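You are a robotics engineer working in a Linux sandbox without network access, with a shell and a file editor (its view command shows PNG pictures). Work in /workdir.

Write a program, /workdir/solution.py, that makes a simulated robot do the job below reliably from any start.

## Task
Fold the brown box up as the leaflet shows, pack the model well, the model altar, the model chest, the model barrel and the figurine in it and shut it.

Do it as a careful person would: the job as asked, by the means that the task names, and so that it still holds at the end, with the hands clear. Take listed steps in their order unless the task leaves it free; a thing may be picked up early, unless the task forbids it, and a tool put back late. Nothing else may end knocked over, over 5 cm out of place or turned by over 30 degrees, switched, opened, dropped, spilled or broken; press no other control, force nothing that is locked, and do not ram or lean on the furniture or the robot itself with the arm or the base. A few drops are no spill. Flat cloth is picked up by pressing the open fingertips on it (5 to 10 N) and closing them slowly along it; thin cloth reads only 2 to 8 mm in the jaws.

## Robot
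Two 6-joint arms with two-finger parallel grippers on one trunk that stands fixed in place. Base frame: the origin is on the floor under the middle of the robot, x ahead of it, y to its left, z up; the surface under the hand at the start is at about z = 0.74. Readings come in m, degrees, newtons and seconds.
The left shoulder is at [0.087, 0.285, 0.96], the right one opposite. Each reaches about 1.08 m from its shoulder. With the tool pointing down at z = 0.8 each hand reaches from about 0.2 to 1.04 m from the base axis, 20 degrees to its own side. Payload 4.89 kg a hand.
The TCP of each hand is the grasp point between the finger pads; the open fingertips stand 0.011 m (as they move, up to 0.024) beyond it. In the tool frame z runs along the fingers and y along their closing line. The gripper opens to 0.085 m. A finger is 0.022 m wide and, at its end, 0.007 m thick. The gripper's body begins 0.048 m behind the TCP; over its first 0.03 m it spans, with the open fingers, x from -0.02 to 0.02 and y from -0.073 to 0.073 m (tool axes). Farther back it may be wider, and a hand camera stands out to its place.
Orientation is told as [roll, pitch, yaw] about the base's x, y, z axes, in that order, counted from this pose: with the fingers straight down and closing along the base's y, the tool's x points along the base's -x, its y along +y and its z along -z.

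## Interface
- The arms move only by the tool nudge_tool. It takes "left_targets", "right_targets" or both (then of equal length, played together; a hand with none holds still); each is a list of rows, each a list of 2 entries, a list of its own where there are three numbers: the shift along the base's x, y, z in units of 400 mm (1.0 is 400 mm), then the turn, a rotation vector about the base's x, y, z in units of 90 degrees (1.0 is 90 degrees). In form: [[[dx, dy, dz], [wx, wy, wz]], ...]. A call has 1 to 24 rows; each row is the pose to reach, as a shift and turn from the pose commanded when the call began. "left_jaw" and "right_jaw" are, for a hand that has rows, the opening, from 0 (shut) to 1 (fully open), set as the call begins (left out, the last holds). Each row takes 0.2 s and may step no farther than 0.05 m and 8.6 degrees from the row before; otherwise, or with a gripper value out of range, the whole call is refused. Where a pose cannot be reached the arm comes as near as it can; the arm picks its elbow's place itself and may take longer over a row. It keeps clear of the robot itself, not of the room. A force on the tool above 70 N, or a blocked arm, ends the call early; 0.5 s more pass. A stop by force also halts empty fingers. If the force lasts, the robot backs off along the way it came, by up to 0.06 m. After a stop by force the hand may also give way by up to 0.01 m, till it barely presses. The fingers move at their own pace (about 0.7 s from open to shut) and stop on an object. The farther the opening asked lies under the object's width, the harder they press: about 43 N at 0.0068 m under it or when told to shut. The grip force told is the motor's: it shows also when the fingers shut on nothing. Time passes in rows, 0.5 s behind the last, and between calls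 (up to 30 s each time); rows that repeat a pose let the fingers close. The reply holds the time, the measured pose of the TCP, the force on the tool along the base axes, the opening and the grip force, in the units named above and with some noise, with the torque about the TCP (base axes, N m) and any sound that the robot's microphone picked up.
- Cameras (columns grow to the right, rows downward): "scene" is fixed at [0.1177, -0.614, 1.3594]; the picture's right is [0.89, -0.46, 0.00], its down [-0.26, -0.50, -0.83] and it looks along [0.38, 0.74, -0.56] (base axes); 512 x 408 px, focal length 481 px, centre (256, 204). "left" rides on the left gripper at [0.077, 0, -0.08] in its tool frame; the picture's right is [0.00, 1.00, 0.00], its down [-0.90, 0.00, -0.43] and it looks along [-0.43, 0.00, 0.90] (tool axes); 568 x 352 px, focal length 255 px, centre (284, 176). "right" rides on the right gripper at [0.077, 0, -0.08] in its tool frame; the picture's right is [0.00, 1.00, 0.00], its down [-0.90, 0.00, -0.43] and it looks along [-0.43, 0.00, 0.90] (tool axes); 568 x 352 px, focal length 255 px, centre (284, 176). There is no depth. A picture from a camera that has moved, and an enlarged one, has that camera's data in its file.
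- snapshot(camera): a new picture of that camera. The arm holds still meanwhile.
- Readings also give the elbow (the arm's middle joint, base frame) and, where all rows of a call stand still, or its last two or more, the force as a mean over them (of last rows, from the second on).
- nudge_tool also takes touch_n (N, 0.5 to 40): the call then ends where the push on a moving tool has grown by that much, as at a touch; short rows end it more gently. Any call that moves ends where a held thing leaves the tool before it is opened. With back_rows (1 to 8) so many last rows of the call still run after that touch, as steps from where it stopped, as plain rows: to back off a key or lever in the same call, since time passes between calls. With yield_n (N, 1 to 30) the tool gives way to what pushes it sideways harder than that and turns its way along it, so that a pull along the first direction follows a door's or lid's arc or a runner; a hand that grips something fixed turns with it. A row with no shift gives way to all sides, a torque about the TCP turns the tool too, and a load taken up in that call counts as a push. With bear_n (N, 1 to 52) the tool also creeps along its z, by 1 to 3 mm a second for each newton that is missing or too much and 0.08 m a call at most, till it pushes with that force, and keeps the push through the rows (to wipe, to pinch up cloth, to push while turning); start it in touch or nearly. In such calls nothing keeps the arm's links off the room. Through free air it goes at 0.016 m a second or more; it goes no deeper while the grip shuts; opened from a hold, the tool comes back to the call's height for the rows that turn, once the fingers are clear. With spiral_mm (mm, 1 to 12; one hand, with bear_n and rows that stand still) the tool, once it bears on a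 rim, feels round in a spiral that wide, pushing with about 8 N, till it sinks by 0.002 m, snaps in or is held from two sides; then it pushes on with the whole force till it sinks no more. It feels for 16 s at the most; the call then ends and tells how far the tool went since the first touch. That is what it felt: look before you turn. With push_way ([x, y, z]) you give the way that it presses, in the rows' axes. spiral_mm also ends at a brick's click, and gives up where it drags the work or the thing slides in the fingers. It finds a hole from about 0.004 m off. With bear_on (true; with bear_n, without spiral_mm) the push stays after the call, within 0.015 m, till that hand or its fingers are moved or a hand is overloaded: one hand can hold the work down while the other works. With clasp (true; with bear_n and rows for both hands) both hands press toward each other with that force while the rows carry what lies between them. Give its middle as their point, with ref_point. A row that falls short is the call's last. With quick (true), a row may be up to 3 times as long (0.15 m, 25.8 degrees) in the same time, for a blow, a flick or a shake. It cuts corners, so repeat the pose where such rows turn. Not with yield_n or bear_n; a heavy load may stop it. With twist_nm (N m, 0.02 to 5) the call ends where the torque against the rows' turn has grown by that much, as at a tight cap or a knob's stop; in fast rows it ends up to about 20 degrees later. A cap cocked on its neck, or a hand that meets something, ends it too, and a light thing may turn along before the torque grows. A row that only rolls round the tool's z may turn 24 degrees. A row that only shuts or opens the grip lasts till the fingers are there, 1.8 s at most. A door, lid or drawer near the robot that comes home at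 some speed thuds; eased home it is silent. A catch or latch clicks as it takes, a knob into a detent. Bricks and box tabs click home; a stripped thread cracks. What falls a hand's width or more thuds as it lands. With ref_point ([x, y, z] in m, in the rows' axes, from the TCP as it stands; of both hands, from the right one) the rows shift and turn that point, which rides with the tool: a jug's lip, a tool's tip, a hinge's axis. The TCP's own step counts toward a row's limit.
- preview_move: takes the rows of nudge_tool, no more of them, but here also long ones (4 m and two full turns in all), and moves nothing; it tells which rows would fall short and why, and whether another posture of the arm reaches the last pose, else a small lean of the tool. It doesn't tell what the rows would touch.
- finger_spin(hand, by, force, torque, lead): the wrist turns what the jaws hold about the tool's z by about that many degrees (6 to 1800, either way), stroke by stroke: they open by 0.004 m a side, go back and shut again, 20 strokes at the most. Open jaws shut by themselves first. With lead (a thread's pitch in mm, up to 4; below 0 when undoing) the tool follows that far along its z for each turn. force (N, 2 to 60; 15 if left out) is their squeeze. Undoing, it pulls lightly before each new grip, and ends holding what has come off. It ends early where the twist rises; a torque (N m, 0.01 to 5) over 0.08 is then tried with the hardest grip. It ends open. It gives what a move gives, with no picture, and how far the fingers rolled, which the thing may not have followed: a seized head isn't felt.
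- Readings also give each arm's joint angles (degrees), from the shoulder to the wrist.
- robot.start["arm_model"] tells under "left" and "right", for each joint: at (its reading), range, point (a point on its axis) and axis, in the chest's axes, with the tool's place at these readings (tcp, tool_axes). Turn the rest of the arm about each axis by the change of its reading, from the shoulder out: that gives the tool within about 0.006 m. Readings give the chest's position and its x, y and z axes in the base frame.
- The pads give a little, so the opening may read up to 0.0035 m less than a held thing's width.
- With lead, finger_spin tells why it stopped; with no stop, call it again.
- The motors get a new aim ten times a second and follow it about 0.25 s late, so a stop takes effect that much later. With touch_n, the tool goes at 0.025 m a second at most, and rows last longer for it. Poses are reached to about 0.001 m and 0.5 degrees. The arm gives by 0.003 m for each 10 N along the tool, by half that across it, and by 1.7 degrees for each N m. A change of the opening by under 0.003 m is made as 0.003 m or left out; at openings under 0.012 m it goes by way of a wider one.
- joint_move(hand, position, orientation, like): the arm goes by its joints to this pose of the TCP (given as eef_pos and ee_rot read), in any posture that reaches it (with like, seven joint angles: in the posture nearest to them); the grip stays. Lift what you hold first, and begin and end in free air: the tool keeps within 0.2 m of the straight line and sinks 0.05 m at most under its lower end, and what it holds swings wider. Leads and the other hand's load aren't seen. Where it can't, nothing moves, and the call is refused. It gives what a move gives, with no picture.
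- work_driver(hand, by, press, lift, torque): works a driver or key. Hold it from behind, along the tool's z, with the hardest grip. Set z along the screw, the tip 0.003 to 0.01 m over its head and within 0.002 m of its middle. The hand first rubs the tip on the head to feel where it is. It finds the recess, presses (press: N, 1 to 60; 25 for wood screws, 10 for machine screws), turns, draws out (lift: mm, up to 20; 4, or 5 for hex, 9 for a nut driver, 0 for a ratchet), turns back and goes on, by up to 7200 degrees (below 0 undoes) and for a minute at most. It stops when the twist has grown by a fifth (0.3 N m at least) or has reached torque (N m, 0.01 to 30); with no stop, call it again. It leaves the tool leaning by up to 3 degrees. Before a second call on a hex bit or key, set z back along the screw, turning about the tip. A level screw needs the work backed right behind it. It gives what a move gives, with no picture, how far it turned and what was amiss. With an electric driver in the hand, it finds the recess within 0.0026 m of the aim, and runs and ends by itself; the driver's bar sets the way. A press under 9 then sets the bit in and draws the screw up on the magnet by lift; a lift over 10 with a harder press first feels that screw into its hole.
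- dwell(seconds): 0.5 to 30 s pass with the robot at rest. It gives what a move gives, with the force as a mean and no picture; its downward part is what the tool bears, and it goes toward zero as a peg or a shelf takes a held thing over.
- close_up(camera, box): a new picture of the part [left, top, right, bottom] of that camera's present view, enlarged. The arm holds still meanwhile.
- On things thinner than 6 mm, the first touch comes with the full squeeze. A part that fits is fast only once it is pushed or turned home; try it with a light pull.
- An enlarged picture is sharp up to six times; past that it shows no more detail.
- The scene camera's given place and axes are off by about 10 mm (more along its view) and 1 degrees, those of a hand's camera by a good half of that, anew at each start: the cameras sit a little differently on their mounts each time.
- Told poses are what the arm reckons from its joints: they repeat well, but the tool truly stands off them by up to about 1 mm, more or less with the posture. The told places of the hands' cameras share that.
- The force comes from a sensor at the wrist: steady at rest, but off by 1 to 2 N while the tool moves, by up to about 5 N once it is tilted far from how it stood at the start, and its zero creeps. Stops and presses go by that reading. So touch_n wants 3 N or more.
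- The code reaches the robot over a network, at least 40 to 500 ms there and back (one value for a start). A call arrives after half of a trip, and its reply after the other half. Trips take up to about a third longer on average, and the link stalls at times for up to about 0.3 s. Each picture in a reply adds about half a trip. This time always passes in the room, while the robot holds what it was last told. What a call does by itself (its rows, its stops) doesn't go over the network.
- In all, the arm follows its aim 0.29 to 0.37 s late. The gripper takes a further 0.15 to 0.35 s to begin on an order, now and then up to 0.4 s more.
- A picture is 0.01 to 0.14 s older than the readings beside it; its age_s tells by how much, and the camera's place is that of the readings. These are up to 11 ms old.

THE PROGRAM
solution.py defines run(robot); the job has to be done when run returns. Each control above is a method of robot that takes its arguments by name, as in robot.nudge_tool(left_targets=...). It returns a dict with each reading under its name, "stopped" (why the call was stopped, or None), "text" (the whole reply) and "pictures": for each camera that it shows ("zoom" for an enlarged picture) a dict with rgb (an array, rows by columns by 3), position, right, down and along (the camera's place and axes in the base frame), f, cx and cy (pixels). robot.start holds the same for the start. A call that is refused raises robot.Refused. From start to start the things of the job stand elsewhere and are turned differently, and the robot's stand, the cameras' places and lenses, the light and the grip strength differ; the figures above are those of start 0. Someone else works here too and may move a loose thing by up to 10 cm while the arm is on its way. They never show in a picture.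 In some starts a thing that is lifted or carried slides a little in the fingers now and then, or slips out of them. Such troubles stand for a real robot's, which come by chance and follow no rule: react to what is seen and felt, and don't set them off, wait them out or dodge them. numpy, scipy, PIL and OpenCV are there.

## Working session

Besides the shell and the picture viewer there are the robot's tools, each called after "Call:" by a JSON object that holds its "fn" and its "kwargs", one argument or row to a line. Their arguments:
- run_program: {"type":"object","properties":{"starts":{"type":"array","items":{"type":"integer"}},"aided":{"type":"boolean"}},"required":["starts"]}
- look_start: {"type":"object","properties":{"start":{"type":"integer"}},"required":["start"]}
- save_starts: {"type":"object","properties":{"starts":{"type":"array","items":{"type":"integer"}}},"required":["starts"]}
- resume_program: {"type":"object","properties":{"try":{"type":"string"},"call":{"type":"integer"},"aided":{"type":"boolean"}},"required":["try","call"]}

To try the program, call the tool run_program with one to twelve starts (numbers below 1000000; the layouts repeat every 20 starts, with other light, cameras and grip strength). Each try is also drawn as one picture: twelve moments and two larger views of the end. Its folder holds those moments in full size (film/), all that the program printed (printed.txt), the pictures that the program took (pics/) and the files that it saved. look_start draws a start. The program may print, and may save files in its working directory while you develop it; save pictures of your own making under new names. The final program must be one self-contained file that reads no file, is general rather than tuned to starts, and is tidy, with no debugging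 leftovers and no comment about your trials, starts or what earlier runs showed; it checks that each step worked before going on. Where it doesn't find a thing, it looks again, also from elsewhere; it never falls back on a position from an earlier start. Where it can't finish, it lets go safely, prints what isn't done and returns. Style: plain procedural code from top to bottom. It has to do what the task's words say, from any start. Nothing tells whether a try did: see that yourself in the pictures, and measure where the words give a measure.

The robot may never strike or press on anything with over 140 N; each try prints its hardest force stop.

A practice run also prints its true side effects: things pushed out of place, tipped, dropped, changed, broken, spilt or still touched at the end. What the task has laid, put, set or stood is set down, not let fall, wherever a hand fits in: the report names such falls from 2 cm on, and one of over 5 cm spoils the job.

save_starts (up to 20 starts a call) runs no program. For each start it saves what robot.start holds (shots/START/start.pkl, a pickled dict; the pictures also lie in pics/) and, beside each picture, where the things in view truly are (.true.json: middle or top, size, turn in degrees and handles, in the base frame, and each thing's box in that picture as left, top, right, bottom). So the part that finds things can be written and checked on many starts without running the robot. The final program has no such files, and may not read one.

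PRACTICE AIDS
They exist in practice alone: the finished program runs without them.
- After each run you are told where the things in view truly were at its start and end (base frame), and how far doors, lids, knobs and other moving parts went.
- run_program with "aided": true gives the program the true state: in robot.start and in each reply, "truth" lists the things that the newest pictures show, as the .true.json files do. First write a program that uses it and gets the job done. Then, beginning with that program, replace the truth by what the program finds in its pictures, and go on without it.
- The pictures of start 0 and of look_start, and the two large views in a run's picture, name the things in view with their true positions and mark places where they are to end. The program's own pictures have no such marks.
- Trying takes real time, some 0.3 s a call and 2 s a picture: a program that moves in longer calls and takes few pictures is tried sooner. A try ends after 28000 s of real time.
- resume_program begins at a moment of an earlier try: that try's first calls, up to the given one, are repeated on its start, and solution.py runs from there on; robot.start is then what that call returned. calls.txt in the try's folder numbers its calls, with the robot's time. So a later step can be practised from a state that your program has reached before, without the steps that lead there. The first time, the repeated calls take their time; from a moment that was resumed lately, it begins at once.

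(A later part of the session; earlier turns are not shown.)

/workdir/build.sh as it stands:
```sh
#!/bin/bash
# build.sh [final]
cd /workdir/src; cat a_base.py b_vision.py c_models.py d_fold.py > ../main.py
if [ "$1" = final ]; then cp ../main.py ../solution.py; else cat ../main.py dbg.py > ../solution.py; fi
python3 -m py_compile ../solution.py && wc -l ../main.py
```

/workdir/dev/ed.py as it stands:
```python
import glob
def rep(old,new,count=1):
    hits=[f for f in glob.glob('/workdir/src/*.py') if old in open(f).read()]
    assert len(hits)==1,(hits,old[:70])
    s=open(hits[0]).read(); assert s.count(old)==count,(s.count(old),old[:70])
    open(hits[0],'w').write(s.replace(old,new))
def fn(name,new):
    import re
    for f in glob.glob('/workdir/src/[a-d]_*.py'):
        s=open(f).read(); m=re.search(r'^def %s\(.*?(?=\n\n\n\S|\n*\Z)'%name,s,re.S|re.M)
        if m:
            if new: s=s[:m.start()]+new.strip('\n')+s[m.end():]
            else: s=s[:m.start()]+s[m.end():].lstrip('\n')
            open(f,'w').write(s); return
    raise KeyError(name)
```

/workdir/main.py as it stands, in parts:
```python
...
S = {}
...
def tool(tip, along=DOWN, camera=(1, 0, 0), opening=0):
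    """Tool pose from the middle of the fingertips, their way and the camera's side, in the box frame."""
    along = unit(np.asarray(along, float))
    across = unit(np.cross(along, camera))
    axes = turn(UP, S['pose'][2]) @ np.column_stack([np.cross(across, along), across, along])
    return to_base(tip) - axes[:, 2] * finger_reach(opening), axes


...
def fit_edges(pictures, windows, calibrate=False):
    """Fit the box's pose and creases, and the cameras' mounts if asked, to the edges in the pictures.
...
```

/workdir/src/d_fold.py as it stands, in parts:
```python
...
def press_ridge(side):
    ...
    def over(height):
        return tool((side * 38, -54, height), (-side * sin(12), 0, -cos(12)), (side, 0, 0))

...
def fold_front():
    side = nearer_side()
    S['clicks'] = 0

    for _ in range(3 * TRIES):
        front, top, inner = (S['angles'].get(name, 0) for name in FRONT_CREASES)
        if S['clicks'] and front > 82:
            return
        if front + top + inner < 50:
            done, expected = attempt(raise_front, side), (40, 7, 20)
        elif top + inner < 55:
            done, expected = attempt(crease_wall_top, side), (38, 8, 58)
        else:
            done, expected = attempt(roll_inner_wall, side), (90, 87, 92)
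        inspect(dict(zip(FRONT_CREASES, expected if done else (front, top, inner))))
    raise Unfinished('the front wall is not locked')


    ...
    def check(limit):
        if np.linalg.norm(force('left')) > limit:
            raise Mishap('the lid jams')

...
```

Call:
{"fn": "resume_program", "kwargs": {
  "try": "036_start4",
  "call": 209,
  "aided": true
}}

```text
start 4: the program ran to its end; ended at 1161 s after 323 calls; force stops 0; side effects: none; picture: runs/038_start4/film.png
truly, at the start (base frame, m): brown box middle [0.536, -0.048, 0.741], turned -96.0 degrees; model well middle [0.466, -0.22, 0.749], turned 74.0 degrees; brown box inside top [0.538, -0.048, 0.742], turned -96.0 degrees; model altar middle [0.702, 0.112, 0.75], turned -170.0 degrees; model chest middle [0.698, -0.25, 0.751], turned -126.0 degrees; model barrel middle [0.76, 0.11, 0.752], turned 173.0 degrees; figurine middle [0.67, 0.176, 0.753], turned -166.0 degrees; brown box left side middle [0.547, 0.052, 0.741], turned to -0.0 degrees (shut 90.0, open 0.0); brown box left back ear middle [0.631, 0.043, 0.741], turned to 0.0 degrees (shut 90.0, open 0.0); brown box left front ear middle [0.46, 0.061, 0.741], turned to -0.0 degrees (shut 90.0, open 0.0); crypt wall tile middle [0.565, -0.385, 0.771], turned -87.0 degrees; crypt corner tile middle [0.65, -0.385, 0.777], turned -86.0 degrees; brown box right back ear middle [0.61, -0.157, 0.741], turned to 0.0 degrees (shut 90.0, open 0.0); brown box left lid wing middle [0.713, 0.024, 0.741], turned to 0.0 degrees (shut 90.0, open 0.0); brown box right side middle [0.526, -0.148, 0.741], turned to -0.0 degrees (shut 90.0, open 0.0); brown box right lid wing middle [0.695, -0.155, 0.741], turned to 0.0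 degrees (shut 90.0, open 0.0)
truly, at the end (base frame, m): brown box wall top middle [0.539, -0.127, 0.79], turned to 84.2 degrees (shut 90.0, open 0.0); brown box lid middle [0.539, -0.063, 0.787], turned to 94.9 degrees (shut 90.0, open 0.0); brown box inner wall middle [0.539, -0.124, 0.766], turned to 95.0 degrees (shut 90.0, open 0.0); brown box front wall middle [0.539, -0.13, 0.766], turned to 89.4 degrees (shut 90.0, open 0.0); brown box lid flap middle [0.539, -0.12, 0.765], turned to 84.9 degrees (shut 90.0, open 0.0); brown box left lid wing middle [0.466, -0.065, 0.769], turned to 87.9 degrees (shut 90.0, open 0.0); brown box left side middle [0.463, -0.069, 0.766], turned to 89.8 degrees (shut 90.0, open 0.0); brown box right side middle [0.615, -0.07, 0.766], turned to 89.6 degrees (shut 90.0, open 0.0); brown box back wall middle [0.539, -0.008, 0.766], turned to 87.6 degrees (shut 90.0, open 0.0); crypt wall tile middle [0.565, -0.385, 0.771], turned -87.0 degrees; crypt corner tile middle [0.65, -0.385, 0.777], turned -86.0 degrees; crypt corner tile middle [0.735, -0.385, 0.777], turned -84.0 degrees; model plank door middle [0.565, -0.475, 0.769], turned -90.0 degrees; door holder middle [0.565, -0.475, 0.751], turned -90.0 degrees; model tomb middle [0.65, -0.475, 0.749], turned -82.0 degrees; crypt wall tile middle [0.735, -0.475, 0.771], turned -95.0 degrees
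truly, parts that move: brown box left side turns from 90 (shut) to 0 (open) degrees: -0 at the start, -0 to 89.8 on the way, 89.8 at the end; brown box left back ear turns from 90 (shut) to 0 (open) degrees: 0 at the start, 0 to 90 on the way, 89.4 at the end; brown box left front ear turns from 90 (shut) to 0 (open) degrees: -0 at the start, -0 to 90.3 on the way, 89.6 at the end; brown box right back ear turns from 90 (shut) to 0 (open) degrees: 0 at the start, 0 to 90 on the way, 89.4 at the end; brown box left lid wing turns from 90 (shut) to 0 (open) degrees: 0 at the start, 0 to 152.8 on the way, 87.9 at the end; brown box right side turns from 90 (shut) to 0 (open) degrees: -0 at the start, -0 to 89.6 on the way, 89.6 at the end; brown box right lid wing turns from 90 (shut) to 0 (open) degrees: 0 at the start, 0 to 150.6 on the way, 89 at the end; brown box right front ear turns from 90 (shut) to 0 (open) degrees: 87.5 at the start, 87.5 to 90.5 on the way, 89.6 at the end
Trying again: stopped in row 8 (right hand): the held thing left the tool; the commanded pose is now the measured one
Trying again: stopped in row 7 (left hand): the held thing left the tool; the commanded pose is now the measured one
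```

```bash
cd /workdir; cat runs/038_start4/printed.txt; grep -v "^  " runs/038_start4/log.txt | cut -c1-250; grep -n "press_ridge" runs/038_start4/log.txt | cut -c1-170
```

```text
Trying again: stopped in row 8 (right hand): the held thing left the tool; the commanded pose is now the measured one
Trying again: stopped in row 7 (left hand): the held thing left the tool; the commanded pose is now the measured one
LOCATE 214 1 True [363] pose [595.6 -52.6 -90.3] ls:87/86 rs:87/86 rfe:88/88 rbe:88/88 lfe:88/88 lbe:88/88 fw:40/40 wt:5/7 iw:59/57 true [596. -51.] -90.0
LOCATE 238 2 True [478, 490] pose [595.1 -52.2 -90. ] ls:89/89 rs:91/89 rfe:88/90 rbe:88/88 lfe:82/90 lbe:89/87 fw:89 wt:26/85 iw:191/94 true [595. -51.] -90.0
LOCATE 247 6 True [413, 401, 457, 489, 271, 265] pose [594.5 -52.3 -89.9] ls:90/89 rs:90/89 rfe:85/90 rbe:88/88 lfe:85 lbe:89/87 fw:91 wt:-137 iw:311 true [595. -51.] -90.0
MODELS []  chest[ 698. -252.]e[ 0. -2.] figurine[668. 174.]e[-2. -2.] well[ 466. -222.]e[ 0. -2.] barrel[760. 108.]e[ 0. -2.] altar[704. 112.]e[2. 0.]
LOCATE 258 2 True [542, 564] pose [540.  -60.9 -90. ] ls:89/89 rs:91/90 rfe:80 rbe:85/88 lfe:82/90 lbe:85/87 fw:90 wt:-146/85 iw:330 true [540. -60.] -90.0
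LOCATE 264 1 True [541] pose [540.  -60.8 -90. ] ls:89/89 rs:91/90 rfe:80 rbe:85/88 lfe:82 lbe:85/87 fw:90 wt:-146 iw:330/94 true [540. -60.] -90.0
LOCATE 278 2 True [564, 600] pose [540.4 -61.  -90. ] ls:90/89 rs:91/90 rfe:81/90 rbe:85/88 lfe:81/90 lbe:85/87 fw:90 wt:-147/85 iw:331 rlw:91/89 true [541. -60.] -90.0
LOCATE 283 1 True [520] pose [540.3 -61.2 -90.1] ls:90/89 rs:91/90 rfe:81 rbe:85/88 lfe:81 lbe:85/87 fw:90 wt:-147 iw:331/94 rlw:91/89 true [541. -60.] -90.0
LOCATE 297 2 True [569, 600] pose [541.  -61.9 -90. ] ls:89/89 rs:92/90 rfe:80/90 rbe:84/88 lfe:82 lbe:85/87 fw:90 wt:-147/85 iw:332 rlw:91/89 llw:91/91 true [541. -61.] -90.0
LOCATE 302 1 True [578] pose [541.  -61.8 -90. ] ls:89/89 rs:92/90 rfe:80 rbe:84/88 lfe:82 lbe:85/87 fw:90 wt:-147 iw:332/94 rlw:91/89 llw:91/91 true [541. -61.] -90.0
LOCATE 316 2 True [596, 600] pose [541.  -62.1 -90. ] ls:89/89 rs:90/90 rfe:81/90 rbe:84/88 lfe:82/90 lbe:85/87 fw:90 wt:-148/85 iw:331 rlw:91/89 llw:92/91 lf:62 true [541. -61.] -90.0
LOCATE 321 1 True [536] pose [540.8 -61.9 -90. ] ls:89/89 rs:90/90 rfe:81/90 rbe:84/88 lfe:82/90 lbe:85/87 fw:90/89 wt:-148/85 iw:331/94 rlw:91 llw:92 lf:62 true [541. -61.] -90.0
LOCATE 335 2 True [539, 522] pose [541.9 -62.5 -90.1] ls:89/89 rs:91/90 rfe:81 rbe:87/88 lfe:82/90 lbe:87/88 fw:90 wt:-149 iw:332 rlw:92/89 llw:92/88 lf:62/62 bw:44/43 true [542. -61.] -90.0
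LOCATE 344 6 True [387, 447, 711, 756, 307, 349] pose [541.5 -62.6 -90.1] ls:89 rs:91/90 rfe:87 rbe:88/88 lfe:87 lbe:85/88 fw:89 wt:-180 iw:359 rlw:88/89 llw:86/88 lf:65/62 bw:43/43 true [542. -61.] -90.0
MODELS []  chest[ 698. -252.]e[ 0. -2.] figurine[668. 174.]e[-2. -2.] well[ 466. -222.]e[ 0. -2.] barrel[760. 108.]e[ 0. -2.] altar[704. 112.]e[2. 0.]
MEASURE 347 figurine [669.9 174.6 135.   23.   23. ] [(array([670., 176., 753.]), -166.0, 0)]
MEASURE 350 figurine [667.1 174.9 180.   23.   23. ] [(array([670., 176., 753.]), -166.0, 0)]
MEASURE 368 figurine [540.3 -74.6  90.   23.   23. ] [(array([541., -75., 755.]), -167.0, 0)]
MEASURE 371 model well [ 465.8 -220.5   90.    35.    35. ] [(array([ 466., -220.,  749.]), 74.0, 0)]
MEASURE 374 model well [ 466.8 -220.2  161.6   37.3   41.9] [(array([ 466., -220.,  749.]), 74.0, 0)]
MISHAP 378 stopped in row 8 (right hand): the held thing left the tool; the commanded pose is now the measured one
LOCATE 390 6 True [377, 430, 670, 746, 288, 341] pose [541.5 -62.4 -90.1] ls:89/89 rs:91/90 rfe:87 rbe:87/88 lfe:87 lbe:83/88 fw:89 wt:-180 iw:359 rlw:88/89 llw:86/88 lf:65/62 bw:42/43 true [542. -61.] -90.0
MODELS []  chest[ 698. -252.]e[ 0. -2.] figurine[540.3 -74.6] well[ 480. -164.]e[-3. -2.] barrel[760. 108.]e[ 0. -2.] altar[704. 112.]e[2. 0.]
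MEASURE 393 model well [ 482.3 -162.8   45.    35.    35. ] [(array([ 483., -162.,  749.]), 79.0, 0)]
MEASURE 396 model well [ 480.9 -169.4  159.7   35.    35. ] [(array([ 483., -162.,  749.]), 79.0, 0)]
MEASURE 409 model well [522.3 -28.4  90.   35.   35. ] [(array([522., -28., 751.]), 170.0, 0)]
MEASURE 412 model altar [702.2 111.4  10.5  23.   38. ] [(array([702., 112., 750.]), -170.0, 0)]
MEASURE 415 model altar [705.5 112.7   9.5  25.8  45.3] [(array([702., 112., 750.]), -170.0, 0)]
MISHAP 419 stopped in row 7 (left hand): the held thing left the tool; the commanded pose is now the measured one
LOCATE 431 6 True [386, 440, 710, 765, 286, 350] pose [541.6 -62.7 -90. ] ls:89/89 rs:91/90 rfe:87 rbe:88/88 lfe:87 lbe:85/88 fw:89 wt:-180 iw:359 rlw:88/89 llw:86/88 lf:65/62 bw:43/43 true [542. -61.] -90.0
MODELS []  chest[ 698. -252.]e[ 0. -2.] figurine[540.3 -74.6] well[522.3 -28.4]e[ 0.3 -0.4] barrel[760. 108.]e[ 0. -2.] altar[656. 108.]e[ 0. -2.]
MEASURE 434 model altar [656.1 109.6  11.8  23.   38. ] [(array([656., 110., 750.]), -168.0, 0)]
MEASURE 437 model altar [659.1 110.3  11.3  26.1  45.3] [(array([656., 110., 750.]), -168.0, 0)]
MEASURE 449 model altar [565.8 -29.8 180.   23.   38. ] [(array([566., -29., 753.]), 180.0, 0)]
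MEASURE 452 model chest [ 697.7 -250.4   53.1   22.    32. ] [(array([ 698., -250.,  751.]), -126.0, 0)]
MEASURE 455 model chest [ 698.4 -249.1   53.1   25.1   44.2] [(array([ 698., -250.,  751.]), -126.0, 0)]
MEASURE 472 model chest [570.  -98.8 180.   22.   32. ] [(array([571., -98., 753.]), -180.0, 0)]
MEASURE 475 model barrel [759.5 109.   90.   24.   24. ] [(array([760., 110., 752.]), 173.0, 0)]
MEASURE 478 model barrel [761. 109. 180.  24.  24.] [(array([760., 110., 752.]), 173.0, 0)]
MEASURE 491 model barrel [513.4 -99.1  45.   24.   24. ] [(array([514., -99., 754.]), 173.0, 0)]
LOCATE 494 2 True [547, 506] pose [541.9 -62.4 -90.1] ls:89/89 rs:90/89 rfe:82 rbe:89/88 lfe:83/90 lbe:88/88 fw:90 wt:-155 iw:360 rlw:93/89 llw:87/88 lf:62/62 bw:44 true [542. -61.] -90.0
LOCATE 507 2 True [374, 207] pose [538.1 -67.9  -0.1] ls:90 rs:89 rfe:82/90 rbe:88 lfe:84/90 lbe:88 fw:94/89 wt:-130/84 iw:313/95 rlw:90/89 llw:88/88 lf:65/62 bw:42 true [539. -63.] 0.0
LOCATE 532 2 True [391, 394] pose [536.1 -70.4  -0.3] ls:93/90 rs:87/90 rfe:85/90 rbe:80 lfe:87/90 lbe:87/89 fw:90/89 wt:-126/84 iw:299/95 rlw:90/89 llw:77 lf:86/85 bw:87/88 l:89/95 true [539. -69.] 0.0
END pose [536.1 -70.4  -0.3] ls:93/90 rs:87/90 rfe:85/90 rbe:80 lfe:87/90 lbe:87/89 fw:90/89 wt:-126/84 iw:299/95 rlw:90/89 llw:77 lf:86/85 bw:87/88 l:89/95 true [539. -69.] 0.0  chest[570.  -98.8]e[ -6.  -57.8] figurine[540.3 -74.6] well[522.3 -28.4
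19:  228 t497 press_ridge<roll_inner_wall l(-38.0 -53.5 75.9) F(-1 -0 0) o0.0
20:  229 t499 feel_way<press_ridge l(-37.8 -54.0 56.8) F(-1 -0 1) o0.0
21:  230 t502 press_ridge<roll_inner_wall l(-37.5 -53.8 55.5) F(-3 -4 14) o0.0 wt:58
22:  231 t504 press_ridge<roll_inner_wall l(-37.5 -53.7 55.3) F(-4 -6 25) o0.0 iw:120
23:  232 t506 press_ridge<roll_inner_wall l(-38.0 -50.2 47.2) F(-4 6 24) o0.0 iw:94 ls:89 rs:89 wt:86 >>heard: click, click
24:  233 t508 press_ridge<roll_inner_wall l(-38.0 -58.6 98.4) F(-1 -0 -0) o0.0
```

View /workdir/runs/038_start4/film.png

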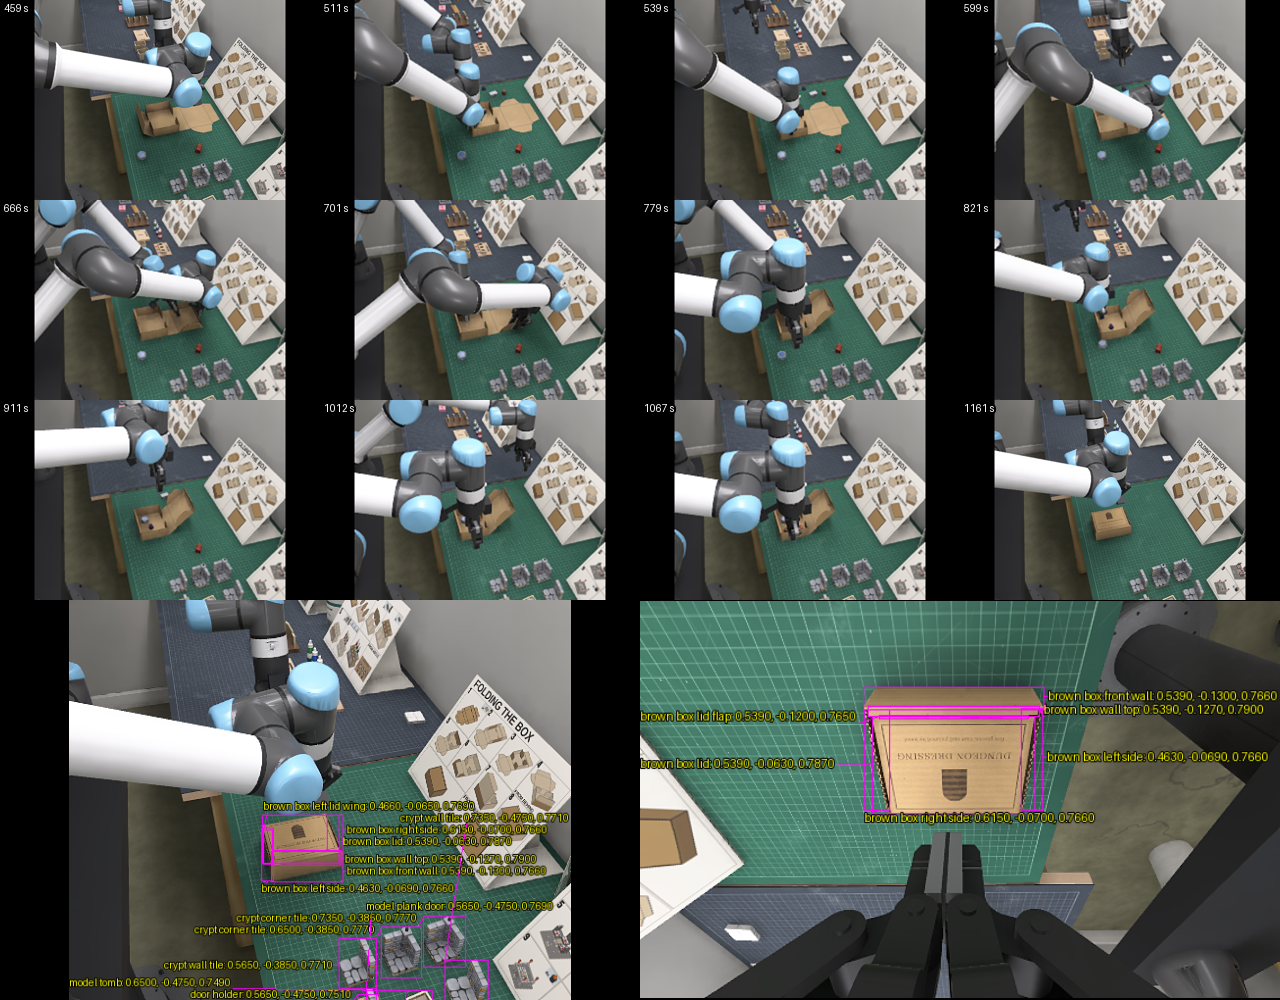

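```bash
cd /workdir; cat src/b_vision.py
```

```text
# ---------------------------------------------------------------- pictures

def take_picture(hand):
    picture = S['robot'].snapshot(camera=hand)['pictures'][hand]
    left, _, right = np.linalg.svd(np.column_stack([picture['right'], picture['down'], picture['along']]))
    return {'hand': hand, 'rgb': np.float32(picture['rgb'] * S['gains'][hand]), 'axes': left @ right,
            'place': np.array(picture['position']) * 1000, 'f': picture['f'],
            'middle': np.array([picture['cx'], picture['cy']]) - 0.5}


def camera(picture, mounts=None):
    """Place and axes of the camera, corrected for the way it sits on its mount."""
    mount = (mounts or S['mounts'])[picture['hand']]
    return picture['place'] + picture['axes'] @ mount[:3], picture['axes'] @ turn(mount[3:6])


def project(picture, points, mounts=None):
    place, axes = camera(picture, mounts)
    rays = (points - place) @ axes
    return rays[..., :2] / np.maximum(rays[..., 2:], 1) * picture['f'] + picture['middle']


def overhead(picture, image, height=0.0, grid=GRID):
    """The image laid out on a level grid at this height over the table."""
    pixels = project(picture, np.dstack([grid, np.full(grid.shape[:2], TABLE + height)]))
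    return cv2.remap(np.float32(image), np.float32(np.clip(pixels, -9, 9999)), None, cv2.INTER_LINEAR)


def sample(image, pixels):
    return map_coordinates(np.float32(image), [pixels[..., 1], pixels[..., 0]], order=1)


def cell_of(places):
    """Column and row in the map."""
    return ((places[..., :2] - CORNER) / CELL)[..., ::-1]


def disc(radius, cell=CELL):
    size = 2 * int(round(radius / cell)) + 1
    return cv2.getStructuringElement(cv2.MORPH_ELLIPSE, (size, size))


def coloured(rgb, what):
    """The pixels that have the colour of the mat, of the card or of one of the models."""
    r, g, b = np.moveaxis(cv2.GaussianBlur(rgb, (0, 0), 0.6), -1, 0)
    if what == 'mat':
        return (g - r > 0.15 * g + 2) & (b < 1.08 * g + 3)
    if what == 'card':
        return (r - g > 0.05 * r) & (g - b > 0.1 * g) & (g > 0.7 * r) & (b > 0.42 * r) & (r > 45)
    if what == 'figurine':
        return (b > 1.3 * g + 5) & (r > g)
    if what == 'model well':
        return (b > 1.15 * r + 12) & (b > 1.08 * g + 6) & (g > r)
    if what == 'model chest':
        return (r > 1.6 * g + 5) & (g < 1.35 * b) & (r > 1.4 * b)
    if what == 'model barrel':
        return (0.62 * r < g) & (g < 0.78 * r) & (0.62 * g < b) & (b < 0.9 * g) & (r > 45)
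    return (np.ptp([r, g, b], axis=0) < 0.16 * g) & (g > 110)


def silhouette(shape, to_pixels, pose=None, angles=None):
    mask = np.zeros(shape[:2], np.uint8)
    for corners in folded(OUTLINES, pose, angles):
        cv2.fillPoly(mask, [np.int32(np.round(16 * np.clip(to_pixels(corners), -9999, 9999)))], 1, shift=4)
    return mask


def shadow(picture, pose=None, angles=None):
    """The part of the map that the box hides from this camera."""
    eye = camera(picture)[0]
    return silhouette(GRID.shape, lambda points: cell_of(
        eye + (points - eye) * (eye[2] - TABLE) / np.maximum(eye[2] - points[:, 2:], 20)), pose, angles)


# ---------------------------------------------------------------- finding the box

def scan_angle(pictures, scores, name):
    """Set a panel to the angle at which the box covers the most card and the least mat."""
    expected = S['angles'][name]

    def merit(angle):
        angles = {**S['angles'], name: angle}
        cover = sum(score[shadow(picture, angles=angles) > 0].sum() for picture, score in zip(pictures, scores))
        return cover - 2 * abs(angle - expected)

    S['angles'][name] = max([expected, *range(0, 121, 2)], key=merit)


def search_pose(pictures, scores, span):
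    """Move the box to where its silhouette fits clearly better, trying turns of up to span."""
    spectra = [np.fft.rfft2(score) for score in scores]
    size = np.array(GRID.shape[:2])
    found = []
    for twist in np.arange(-span, span + 1, 2.0):
        pose = S['pose'] + (0, 0, twist)
        masks = [shadow(picture, pose) for picture in pictures]
        match = np.fft.irfft2(sum(spectrum * np.conj(np.fft.rfft2(2.0 * mask - cv2.dilate(mask, disc(10))))
                                  for spectrum, mask in zip(spectra, masks)))
        shift = (np.array(np.unravel_index(match.argmax(), match.shape)) + size // 2) % size - size // 2
        found.append((match.max(), pose + (*(shift * CELL), 0)))
        if twist == 0:
            found.append((1.03 * match[0, 0], pose))
    x, y, yaw = max(found, key=lambda entry: entry[0])[1]
    S['pose'] = np.array([x, y, wrap(yaw)])


def find_edges(picture, window):
    """Look for the step from card to mat across each edge of the box's silhouette.

    Returns which marks and faces were found, their pixels and the edges' outward normals.
    """
    mask = silhouette(picture['rgb'].shape, lambda points: project(picture, points))
    lower, upper, ahead = np.moveaxis(project(picture, np.concatenate(folded(MARKS))), 1, 0)
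    normal = unit((ahead - lower)[:, ::-1] * (1, -1) + 1e-9)
    middle = (lower + upper) / 2
    outward = sample(mask, middle - 3 * normal) - sample(mask, middle + 3 * normal)
    normal *= np.sign(outward)[:, None]
    face = (((upper - lower) * normal).sum(1) > 0).astype(int)
    edge = np.where(face[:, None], upper, lower)
    offsets = np.arange(-window - 3, window + 3.1, 0.5)
    redness = cv2.GaussianBlur(picture['rgb'][..., 0] - picture['rgb'][..., 1], (0, 0), 0.7)
    profile = sample(redness, edge[:, None] + normal[:, None] * offsets[:, None])
    first = (np.minimum(profile[:, :-12] - 5, -profile[:, 12:] - 12) + profile[:, 5:-7] - profile[:, 7:-5]).argmax(1)
    steps = np.take_along_axis(profile, first[:, None] + np.arange(13), 1)
    inside, outside = steps[:, :1], steps[:, -1:]
    offset = offsets[first] + (np.clip((steps - outside) / np.maximum(inside - outside, 1), 0, 1).sum(1) - 0.5) / 2
    keep = np.flatnonzero((abs(outward) > 0.9) & (inside[:, 0] > 5) & (outside[:, 0] < -13))
    return keep, face[keep], (edge + normal * offset[:, None])[keep], normal[keep]


def fit_edges(pictures, windows, calibrate=False):
    """Fit the box's pose and creases, and the cameras' mounts if asked, to the edges in the pictures.

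    Returns for each picture how many marks agree with the fit.
    """
    names = list(S['angles']) if len(pictures) > 1 else []
    start = np.concatenate([S['pose'], [S['angles'][name] for name in names]]
                           + [S['mounts'][hand] for hand in HANDS if calibrate])
    trust = np.concatenate([(0.02, 0.02, 0.02), np.full(len(names), 0.3)]
                           + [(0.1, 0.1, 0.1, 0.5, 0.5, 0.5, 3) for _ in HANDS if calibrate])

    def unpack(values):
        mounts = dict(zip(HANDS, values[-14:].reshape(2, 7))) if calibrate else S['mounts']
        return values[:3], {**S['angles'], **dict(zip(names, values[3:]))}, mounts

    def misfits(values):
        pose, angles, mounts = unpack(values)
        marks = np.concatenate(folded(MARKS, pose, angles))
        return [((project(picture, marks[keep, face], mounts) - pixels) * normal).sum(1) + mounts[picture['hand']][6]
                for picture, (keep, face, pixels, normal) in zip(pictures, edges)]

    values = start
    for window in windows:
        edges = [find_edges(picture, window) for picture in pictures]
        values = least_squares(lambda v: np.concatenate(misfits(v) + [(v - start) * trust]), values,
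                               loss='cauchy', f_scale=window / 6, max_nfev=25).x
        S['pose'], S['angles'], S['mounts'] = unpack(values)
    return [int((abs(misfit) < 1).sum()) for misfit in misfits(values)]


def locate(pictures, expected=None, span=30, windows=(5, 3, 3)):
    """Find the box in the pictures, with the true angles of the panels named in expected."""
    S['angles'].update(expected or {})
    scores = [overhead(picture, 1.3 * coloured(picture['rgb'], 'card') - 0.7 * coloured(picture['rgb'], 'mat') - 0.3)
              for picture in pictures]
    for name in expected or ():
        scan_angle(pictures, scores, name)
    search_pose(pictures, scores, span)
    for name in expected or ():
        scan_angle(pictures, scores, name)
    return sum(fit_edges(pictures, windows)) >= 50


def survey_pictures(offset=0):
    """Pictures of the whole mat from both hands."""
    pictures = []
    for x in (390, 545, 700):
        move({hand: [upright((x, (170 + offset) * SIDE_OF[hand]), 305)] for hand in HANDS},
             dict.fromkeys(HANDS, FULL_OPENING))
        pictures += [take_picture(hand) for hand in HANDS]
    return pictures


def inspect(expected=None):
    """Look at the box with both hands, and from farther off if that doesn't show it."""
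    move({hand: [lookout(hand)] for hand in HANDS}, dict.fromkeys(HANDS, 0))
    if not locate([take_picture(hand) for hand in HANDS], expected):
        if not locate(survey_pictures(), expected, span=90):
            raise Unfinished('the box is not to be seen')


def find_blank():
    """Find the flat blank, calibrate the hands' cameras on its outline and map the free mat."""
    for attempt in range(TRIES):
        S['pose'] = np.array([550.0, 0.0, 0.0])
        S['mounts'] = {hand: np.array([0, 0, 0, 0, 0, 0, 0.45]) for hand in HANDS}
        overview = survey_pictures(30 * attempt)
        if not locate(overview, span=180, windows=(12,)):
            continue
        x, y = np.clip(to_base((0, 50, 0))[:2], (420, -100), (620, 100))
        close = []
        for hand, other in (HANDS, HANDS[::-1]):
            side = SIDE_OF[hand]
            stand_off(other)
            for pose in (upright((x, y), 210, 90 * side), upright((x, y + 20 * side), 150), lookout(hand)):
                go(hand, [pose])
                close.append(take_picture(hand))
        agreeing = fit_edges(overview + close, (14, 8, 4, 3), calibrate=True)
        if min(agreeing[len(overview):]) >= 40 and min(agreeing[:2]) >= 40:
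            balance_colours(close)
            map_mat(overview + close)
            return
    raise Unfinished('the blank is not to be seen')


def balance_colours(pictures):
    """Take out each camera's colour cast, going by the colour of the card."""
    for hand in HANDS:
        pixels = np.concatenate([overhead(picture, picture['rgb'])[shadow(picture) > 0]
                                 for picture in pictures if picture['hand'] == hand])
        pixels = pixels[(pixels[:, 0] > 100) & (pixels[:, 0] < 250)]
        S['gains'][hand] = np.median(CARD_COLOUR * pixels[:, 1:2] / np.maximum(pixels, 1), 0)


def map_mat(pictures):
    """Note the mat's near and left edge, the tall things on it and how much room each place has."""
    mat = np.any([overhead(picture, coloured(picture['rgb'], 'mat')) > 0.5 for picture in pictures], 0)
    mat = cv2.morphologyEx(np.uint8(mat), cv2.MORPH_OPEN, disc(4))
    rows, columns = np.flatnonzero(mat.sum(1) * CELL > 150), np.flatnonzero(mat.sum(0) * CELL > 150)
    S['near'], left = GRID[rows[0], 0, 0], GRID[0, columns[-1], 1]
    x, y = np.moveaxis(GRID, -1, 0)
    covered = np.uint8((mat == 0) & (shadow(pictures[0]) == 0) & (x > S['near'] + 10) & (y < left - 10))
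    tall = cv2.dilate(cv2.morphologyEx(covered, cv2.MORPH_OPEN, disc(22)), disc(6)) & covered
    S['room'] = cv2.distanceTransform(np.uint8((tall == 0) & (y < left)), cv2.DIST_L2, 5) * CELL
    rim = GRID[tall > cv2.erode(tall, disc(2))][::2]
    S['tall'] = np.column_stack([rim, np.full(len(rim), TABLE + 76)])


# ---------------------------------------------------------------- finding the models

def spot_models(pictures):
    """Find each model by its colour on the mat or in the box. Returns those that were not seen."""
    mat, views = np.zeros(GRID.shape[:2], bool), 0.0
    tints = dict.fromkeys(MODELS, 0.0)
    for picture in pictures:
        above_fingers = np.indices(picture['rgb'].shape[:2])[0] < picture['middle'][1] + 40
        mat |= overhead(picture, coloured(picture['rgb'], 'mat'), 12) > 0.5
        views = views + overhead(picture, above_fingers, 15)
        for name in MODELS:
            tints[name] = tints[name] + overhead(picture, coloured(picture['rgb'], name) & above_fingers, 15)
    possible = ~mat & (S['room'] > 4) & (GRID[..., 0] > S['near'])
    missing = []
    for name in ('model chest', 'figurine', 'model well', 'model barrel', 'model altar'):
        share = cv2.GaussianBlur(np.float32(possible * tints[name] / np.maximum(views, 1)), (0, 0), 8 / CELL)
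        away = np.linalg.norm(GRID - (S['models'][name][:2] if name in S['models'] else to_base((0, 50, 0))[:2]), axis=2)
        best = np.unravel_index((share / (1 + (away / 330) ** 6)).argmax(), share.shape)
        if share[best] < 0.05:
            missing.append(name)
            continue
        if name not in S['models'] or away[best] > 8:
            S['models'][name] = np.array([*GRID[best], np.nan, *MODELS[name][:2]])
        possible &= np.linalg.norm(GRID - GRID[best], axis=2) > MODELS[name][1] / 2 + 7
    return missing


def survey():
    """Bring the places of the box and the models up to date, looking again for any that is missing."""
    for attempt in range(TRIES):
        pictures = survey_pictures((0, 90, -50, 160)[attempt])
        locate(pictures)
        missing = spot_models(pictures)
        if not missing:
            return
    raise Unfinished(f'not to be seen: {", ".join(missing)}')


def measure_model(picture, name, height):
    """Place, heading, width and length of a model near its known place, or None if it isn't there."""
    cell = 0.5
    grid = S['models'][name][:2] + cell * (np.stack(np.indices((201, 201)), -1) - 100)
    rgb = picture['rgb']
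    tint = overhead(picture, coloured(rgb, name), height, grid) > 0.5
    solid = tint | (overhead(picture, coloured(rgb, 'mat') | coloured(rgb, 'card'), height, grid) < 0.5)
    solid = cv2.morphologyEx(np.uint8(solid), cv2.MORPH_CLOSE, disc(1, cell))
    contours = cv2.findContours(solid, cv2.RETR_EXTERNAL, cv2.CHAIN_APPROX_NONE)[0]
    solid = cv2.morphologyEx(cv2.drawContours(solid, contours, -1, 1, -1), cv2.MORPH_OPEN, disc(4, cell))
    count, labels = cv2.connectedComponents(solid)
    found = []
    for label in range(1, count):
        (x, y), sizes, angle = cv2.minAreaRect(np.float32(grid[labels == label]))
        area = tint[labels == label].sum() * cell ** 2
        if area > 25 and 14 < min(sizes) and max(sizes) < MODELS[name][1] + 18:
            standing = np.allclose(sorted(sizes), MODELS[name][:2], atol=6)
            found.append((area, np.array([x, y, angle + 90 * (sizes[1] > sizes[0]),
                                          *(MODELS[name][:2] if standing else sorted(sizes))])))
    return max(found, key=lambda entry: entry[0])[1] if found else None


def look_down_on(hand, name):
    """Measure a model from straight above. Returns False if it isn't where it was."""
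    for _ in range(3):
        place = S['models'][name][:2]
        go(hand, [upright(place + (77, 0), CRUISE - 20, opening=FULL_OPENING)], FULL_OPENING)
        model = measure_model(take_picture(hand), name, MODELS[name][2])
        if model is None:
            return False
        S['models'][name] = model
        if np.linalg.norm(model[:2] - place) < 12:
            return True
    return False
```

```bash
cd /workdir; cat src/c_models.py; awk '$1>=345 && $1<=424' runs/038_start4/log.txt | cut -c1-150 | sed -n 1,66p
```

```text
# ---------------------------------------------------------------- handling the models

def obstacles(but):
    """Points on the box, on the other models and on the tall things around."""
    points = [np.concatenate(folded(MARKS))[:, 1], S['tall']]
    angles = np.arange(0, 360, 10)
    for name, (x, y, heading, width, length) in S['models'].items():
        if name != but:
            ring = np.column_stack([cos(angles), sin(angles)])
            if np.isnan(heading) or length < 1.2 * width:
                ring = ring * length / 2
            else:
                ring = ring / abs(ring).max(1)[:, None] * (length / 2, width / 2) @ turn(UP, heading)[:2, :2].T
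            points.append(np.column_stack([ring + (x, y), np.full(len(ring), TABLE + CARD + MODELS[name][2])]))
    return np.concatenate(points)


def clearance(points, place, height, heading, opening, load=0.0):
    """The least gap between the points and the upright gripper, with a load so long in its fingers."""
    x, y, z = ((points - (*place, TABLE + height)) @ turn(UP, heading)).T
    half_x = np.maximum(np.interp(z, (38, 40, 95, 100), (11, 19.5, 19.5, 37.5)), load / 2)
    half_y = opening / 2 + np.interp(z, (0, 37, 45, 51, 70, 90), (7.5, 15, 28, 32, 46, 62))
    fingers = np.max([abs(x) - half_x, abs(y) - half_y, -z], 0)
    hand_camera = np.max([abs(x + 60) - 42, abs(y) - 28, 80 - z], 0)
    return min(fingers.min(), hand_camera.min())


def hand_for(name):
    return 'left' if S['models'][name][1] > S['pose'][1] else 'right'


def grip_height(name):
    return 4.0 if name == 'figurine' else 8.0


def pick_up(hand, name, wanted):
    """Grip a model across its narrow side, with a heading near the wanted one. Returns that heading."""
    x, y, along, width, length = S['models'][name]
    height, points = grip_height(name), obstacles(name)
    headings = np.arange(-90, 91, 10.0) if length < 1.2 * width else wrap(along + np.array([0, 180]))
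    heading, opening = max(
        ((heading, width + spare) for heading in headings for spare in (22, 16, 10) if abs(heading) <= 110),
        key=lambda grip: 100 * min(clearance(points, (x, y), height, *grip), 7) + 15 * grip[1] - 0.1 * abs(grip[0] - wanted))
    go(hand, [upright((x, y), CRUISE - 20, heading, width)], opening)
    if feel_way(hand, upright((x, y), 60, heading, width)):
        raise Mishap(f'something is in the way over the {name}')
    check = measure_model(take_picture(hand), name, MODELS[name][2] / 2)
    if check is None or np.linalg.norm(check[:2] - (x, y)) > 7:
        raise Mishap(f'the {name} is no longer under the fingers')
    sync(hand)
    if feel_way(hand, upright((x, y), height, heading, width)) > 3:
        raise Mishap(f'the fingers met something at the {name}')
    set_jaw(hand, 0)
    if gap(hand) < 5:
        raise Mishap(f'the fingers shut on nothing at the {name}')
    S['carrying'] = hand
    return heading


def carry(hand, name, places, first, last):
    """Carry the held model along the places, as low as is safe, turning from one heading to the other."""
    width, length = S['models'][name][3:]
    way = np.concatenate([[0], np.cumsum(np.linalg.norm(np.diff(places, axis=0), axis=1) + 0.01)])
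    marks = np.linspace(0, way[-1], 16)
    track = np.column_stack([np.interp(marks, way, np.array(places)[:, axis]) for axis in (0, 1)])
    headings = np.linspace(first, last, len(track))
    points = obstacles(name)
    height = next((height for height in range(10, 200, 4) if all(
        clearance(points, place, height, heading, width, length) > 12 for place, heading in zip(track, headings))), 200)
    poses = [upright(place, height + grip_height(name), heading, width) for place, heading in zip(track, headings)]
    if feel_way(hand, poses[0]):
        raise Mishap(f'the {name} caught on something')
    go(hand, poses + poses[-1:], step=25)
    if gap(hand) < 5:
        raise Mishap(f'the {name} has left the fingers')


def set_down(hand, name, place, heading, floor):
    """Lower the held model till it stands, and let it go."""
    width = S['models'][name][3]
    standing = floor + grip_height(name)
    sync(hand)
    if feel_way(hand, upright(place, standing + 14, heading, width)):
        raise Mishap(f'the {name} met something on its way down')
    feel_way(hand, upright(place, standing - 1, heading, width), step=1.5)
    set_jaw(hand, max(gap(hand) + 10, width + 7))
    S['carrying'] = None
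    S['models'][name][:3] = (*place, heading)
    go(hand, [upright(place, 60, heading, width)], step=15)
    rise(hand, CRUISE)


def zone_distance(zones, places):
    """How far places on the table are from the nearest zone: a box pose and a rectangle in its frame."""
    distances = []
    for pose, (low_x, high_x, low_y, high_y) in zones:
        local = to_box(places, pose)
        distances.append(np.linalg.norm(local - np.clip(local, (low_x, low_y), (high_x, high_y)), axis=-1))
    return np.min(distances, 0)


def parking_place(hand, name, zones):
    """The nearest place for a model that is off the zones and leaves room for the fingers."""
    places = GRID[::3, ::3].reshape(-1, 2)
    lack = np.maximum(MODELS[name][1] / 2 + 22 - zone_distance(zones, places), 0) * 4
    lack += np.maximum(45 - S['room'][::3, ::3].ravel(), 0) * 2 + np.maximum(S['near'] + 35 - places[:, 0], 0) * 4
    lack += np.maximum(places[:, 0] - 780, 0) + np.maximum(-places[:, 1] * SIDE_OF[hand], 0)
    for other, model in S['models'].items():
        if other != name:
            lack += np.maximum(62 - np.linalg.norm(places - model[:2], axis=1), 0) * 2
    return places[(10 * lack + np.linalg.norm(places - S['models'][name][:2], axis=1)).argmin()]


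def clear_zones(needed, later=()):
    """Set the models that stand in the needed zones aside, out of the later ones too."""
    for _ in range(3 * TRIES):
        names = [name for name, model in S['models'].items()
                 if zone_distance(needed, model[:2]) < MODELS[name][1] / 2 + 5]
        if not names:
            return
        name, hand = names[0], hand_for(names[0])
        try:
            stand_off(HANDS[hand == 'left'])
            if not look_down_on(hand, name):
                raise Mishap(f'the {name} is not where it was')
            place = parking_place(hand, name, [*needed, *later])
            heading = pick_up(hand, name, 0)
            carry(hand, name, [S['models'][name][:2], place], heading, heading)
            set_down(hand, name, place, heading, 0)
            if not look_down_on(hand, name):
                raise Mishap(f'the {name} is not where it was put')
        except Mishap as mishap:
            recover(mishap)
            survey()
    raise Unfinished('the models could not be set aside')


def is_packed(name):
    """Whether a model lies in the box, clear of where the lid's wings and flap come down."""
    x, y, heading, width, length = S['models'][name]
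    across, along = to_box((x, y))
    twist = heading - S['pose'][2]
    half_x = np.hypot(length * cos(twist), width * sin(twist)) / 2
    half_y = np.hypot(length * sin(twist), width * cos(twist)) / 2
    return abs(across) + half_x < 67 and -46 < along - half_y and along + half_y < 58


def packing_place(name, heading):
    """The model's own place in the box, or the nearest one at which it and the fingers have room."""
    width, length = S['models'][name][3:]
    points = obstacles(name)
    points = points[(abs(to_box(points)) < 150).all(1)]
    spots = [(x, y) for x in np.arange(-44, 45, 2) for y in np.arange(-40 + length / 2, 45.1 - length / 2, 1.5)]
    spot = max(spots, key=lambda spot: 20 * min(clearance(
        points, to_base((*spot, 0))[:2], CARD + grip_height(name), heading, width + 7, length), 2.5)
        - np.linalg.norm(np.subtract(spot, MODELS[name][3])))
    return to_base((*spot, 0))[:2]


def pack_model(name):
    hand = hand_for(name)
    heading = wrist_heading(hand, S['pose'][2] + 90)
    first = pick_up(hand, name, heading)
    start, end = S['models'][name][:2], packing_place(name, heading)
    x, y = to_box(start)
    round_the_lid = [to_base((np.sign(x) * max(abs(x), 140), 0, 0))[:2]] if y > 60 else []
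    carry(hand, name, [start, *round_the_lid, end], first, heading)
    set_down(hand, name, end, heading, CARD)


def pack_models():
    """Put each model into the box and see that it is there."""
    survey()
    for name in MODELS:
        for _ in range(2 * TRIES):
            hand = hand_for(name)
            try:
                stand_off(HANDS[hand == 'left'])
                if not look_down_on(hand, name):
                    raise Mishap(f'the {name} is not where it was')
                if is_packed(name):
                    break
                pack_model(name)
            except Mishap as mishap:
                recover(mishap)
                survey()
        else:
            raise Unfinished(f'the {name} could not be packed')


  345 t743 stand_off<pack_models r(307.2 -61.5 283.2) F(-1 1 -0) o85.2
  346 t746 look_down_on<pack_models l(-237.0 202.6 160.1) F(0 0 -0) o84.8
  348 t748 pick_up<pack_model l(-238.2 127.3 162.9) F(-0 1 -1) o44.9
  349 t752 feel_way<pick_up l(-237.9 127.9 62.8) F(-0 0 -1) o44.9
  351 t756 feel_way<pick_up l(-237.0 127.8 6.1) F(-0 0 0) o44.9
  352 t758 set_jaw<pick_up l(-237.0 128.0 5.5) F(-0 -0 4) o14.0
  353 t762 feel_way<carry l(-237.2 127.6 65.9) F(-0 -0 -1) o14.0
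  354 t768 carry<pack_model l(-63.0 -1.9 65.2) F(-0 0 -1) o14.0
  355 t770 carry<pack_model l(12.0 -1.9 65.7) F(-0 -0 -0) o14.0
  356 t773 feel_way<set_down l(12.1 -1.8 20.4) F(-0 -0 -1) o14.0
  357 t776 feel_way<set_down l(12.0 -2.2 8.1) F(-0 0 -0) o14.0 >>TOUCH
  358 t777 feel_way<set_down l(12.3 -1.2 8.1) F(-1 -0 1) o14.0 >>TOUCH
  359 t779 feel_way<set_down l(12.3 -1.3 8.1) F(-0 0 0) o14.0 >>TOUCH
  360 t780 feel_way<set_down l(12.2 -1.3 8.1) F(0 0 0) o14.0 >>TOUCH
  361 t782 feel_way<set_down l(12.2 -1.4 8.1) F(-0 -0 0) o14.0 >>TOUCH
  362 t784 feel_way<set_down l(12.2 -1.4 8.1) F(-0 0 0) o14.0 >>TOUCH
  363 t786 set_jaw<set_down l(12.3 -1.4 8.9) F(-0 0 -0) o30.0
  364 t787 set_down<pack_model l(12.2 -1.7 60.2) F(-0 0 -1) o30.0
  365 t789 rise<set_down l(12.3 -1.3 180.4) F(-1 0 -1) o30.0
  366 t792 stand_off<pack_models l(-432.1 -62.0 270.3) F(0 -0 -0) o30.0
  367 t795 look_down_on<pack_models r(11.3 75.8 160.3) F(-0 0 -1) o85.2
  369 t796 stand_off<pack_models l(-432.5 -62.0 270.3) F(-0 0 -0) o30.0
  370 t798 look_down_on<pack_models r(159.1 1.0 160.6) F(-0 -0 -0) o85.2
  372 t800 pick_up<pack_model r(157.7 -75.7 163.9) F(-0 0 -1) o57.2
  373 t805 feel_way<pick_up r(157.6 -75.3 63.9) F(-0 -0 -0) o57.2
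  375 t809 feel_way<pick_up r(158.0 -75.5 11.8) F(-0 -0 -0) o57.2
  376 t811 set_jaw<pick_up r(158.0 -75.6 8.2) F(-0 -0 -0) o34.8
  377 t815 feel_way<carry r(158.3 -75.7 73.8) F(-0 0 -2) o34.8
  378 t817 carry<pack_model r(74.3 -51.5 73.3) F(0 0 -0) o0.0 >>stopped in row 8 (right hand): the held thing left the tool; the commanded pose is now
  379 t819 set_jaw<recover l(-432.5 -61.9 271.6) F(-0 0 -1) o40.0
  380 t821 recover<recover r(74.2 -51.3 133.1) F(-0 0 -1) o0.0
  381 t822 rise<recover r(74.4 -51.5 180.7) F(-1 0 -1) o0.0
  382 t825 survey_pictures<survey l(-233.2 -151.2 317.8) F(-0 0 -0) o85.2 r(106.8 -150.3 318.3) F(0 -0 -0) o84.8
  385 t828 survey_pictures<survey l(-232.7 2.6 318.4) F(-0 0 -1) o85.2 r(107.4 2.9 318.0) F(-0 0 -1) o84.8
  388 t831 survey_pictures<survey l(-232.3 157.8 317.1) F(-0 0 -1) o85.2 r(107.5 157.9 317.9) F(-0 1 -1) o84.8
  391 t836 stand_off<pack_models l(-432.1 -61.5 282.9) F(-0 1 -0) o85.2
  392 t839 look_down_on<pack_models r(101.4 16.2 159.7) F(-0 0 -0) o84.8
  394 t842 pick_up<pack_model r(100.3 -58.5 163.9) F(-0 0 -1) o56.8
  395 t847 feel_way<pick_up r(100.3 -57.9 63.3) F(-0 -0 -0) o56.8
  397 t851 feel_way<pick_up r(100.0 -59.6 11.7) F(-0 0 -0) o56.8
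  398 t853 set_jaw<pick_up r(100.0 -59.4 8.4) F(-0 0 0) o34.5
  399 t857 feel_way<carry r(100.8 -59.3 74.4) F(-0 0 -1) o34.5
  400 t861 carry<pack_model r(-33.8 -20.6 74.2) F(0 0 -1) o34.5
  401 t864 feel_way<set_down r(-33.9 -19.0 24.6) F(-0 0 -0) o34.5
  402 t867 feel_way<set_down r(-34.0 -18.9 10.8) F(0 0 -0) o34.5 >>TOUCH
  403 t868 feel_way<set_down r(-34.1 -18.9 10.7) F(1 0 2) o34.5
  404 t870 set_jaw<set_down r(-33.9 -19.2 10.6) F(-0 0 -0) o44.9
  405 t872 set_down<pack_model r(-33.8 -19.6 61.3) F(-0 0 -1) o44.9
  406 t874 rise<set_down r(-34.3 -19.3 182.2) F(-0 -0 -1) o44.9
  407 t876 stand_off<pack_models r(307.4 -60.8 272.7) F(-1 0 -1) o44.9
  408 t880 look_down_on<pack_models l(-33.5 58.5 159.9) F(-0 0 -1) o85.2
  410 t881 stand_off<pack_models r(307.2 -60.6 272.7) F(-1 0 -1) o44.9
  411 t883 look_down_on<pack_models l(-174.7 240.2 160.4) F(0 0 -0) o85.2
  413 t885 pick_up<pack_model l(-173.8 161.1 161.9) F(0 1 -1) o45.2
  414 t890 feel_way<pick_up l(-173.6 161.2 62.2) F(0 1 -0) o45.2
  416 t894 feel_way<pick_up l(-174.2 160.6 10.3) F(0 0 -0) o45.2
  417 t896 set_jaw<pick_up l(-174.1 159.8 8.7) F(-0 0 -0) o22.7
  418 t900 feel_way<carry l(-173.9 160.1 69.9) F(-0 0 -1) o22.7
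  419 t901 carry<pack_model l(-174.9 59.0 69.7) F(-1 1 -1) o0.0 >>stopped in row 7 (left hand): the held thing left the tool; the commanded pose is no
  420 t903 recover<recover l(-175.1 58.4 130.3) F(0 1 -0) o0.0
  421 t904 rise<recover l(-175.2 58.2 180.0) F(0 1 -0) o0.0
  422 t906 set_jaw<recover r(307.1 -60.6 274.5) F(-0 0 -1) o54.9
  423 t908 survey_pictures<survey l(-232.3 -152.0 316.8) F(-0 1 -0) o85.2 r(107.6 -151.2 318.3) F(-0 0 -1) o85.2
```

```bash
cd /workdir; cat > /tmp/p.py <<'EOF'
import sys; sys.path.insert(0,'/workdir/dev')
from ed import *
rep("def fit_edges(pictures, windows, calibrate=False):\n    \"\"\"Fit the box's pose and creases, and","def fit_edges(pictures, windows, names=(), calibrate=False):\n    \"\"\"Fit the box's pose, the named creases and")
rep("creases and the cameras' mounts if asked, to the edges in the pictures.","creases and, if asked, the cameras' mounts to the edges in the pictures.")
rep("    names = list(S['angles']) if len(pictures) > 1 else []\n","")
rep("""    values = start
    for window""","""    values, leeway = start, np.where(trust == 0.3, 12, np.inf)
    for window""")
rep("""loss='cauchy', f_scale=window / 6, max_nfev=25).x""","""bounds=(start - leeway, start + leeway), loss='cauchy', f_scale=window / 6, max_nfev=25).x""")
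rep("return sum(fit_edges(pictures, windows)) >= 50","return sum(fit_edges(pictures, windows, list(expected or ()))) >= 50")
rep("return tool((side * 38, -54, height)","return tool((side * 38, -57, height)")
rep("""        if S['clicks'] and front > 82:
            return
""","""        if S['clicks'] and front > 82:
            S['angles'] = dict.fromkeys(S['angles'], 90)
            return
""")
rep("np.linalg.norm(check[:2] - (x, y)) > 7","np.linalg.norm(check[:2] - (x, y)) > 10")
EOF
python3 /tmp/p.py; ./build.sh; cat > dev/sm.py <<'EOF'
#!/usr/bin/env python3
# sm.py RUN : short summary of each start's log
import sys,glob,re
for d in sorted(glob.glob('/workdir/runs/'+sys.argv[1]+'_*')):
    L=open(d+'/log.txt').read().split('\n'); print('==',d.split('/')[-1],open(d+'/printed.txt').read().strip().split('\n')[-1][:200])
    for i,l in enumerate(L):
        if l.startswith(('MISHAP','PLAN','PARK','STOPPED')):
            p=[x for x in L[:i] if x.startswith('  ')]
            print(l[:130].replace('; the commanded pose is now the measured one',''), '<<'+p[-1].split('>>')[0][:90] if l.startswith('MISHAP') and p else '')
        if l.startswith('END'): print(l.split('  ')[0][:230], l[l.rfind('real'):])
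        if l.startswith('Traceback'): print('\n'.join(L[i:][-8:]))
EOF
```

```text
1349 ../main.py
```

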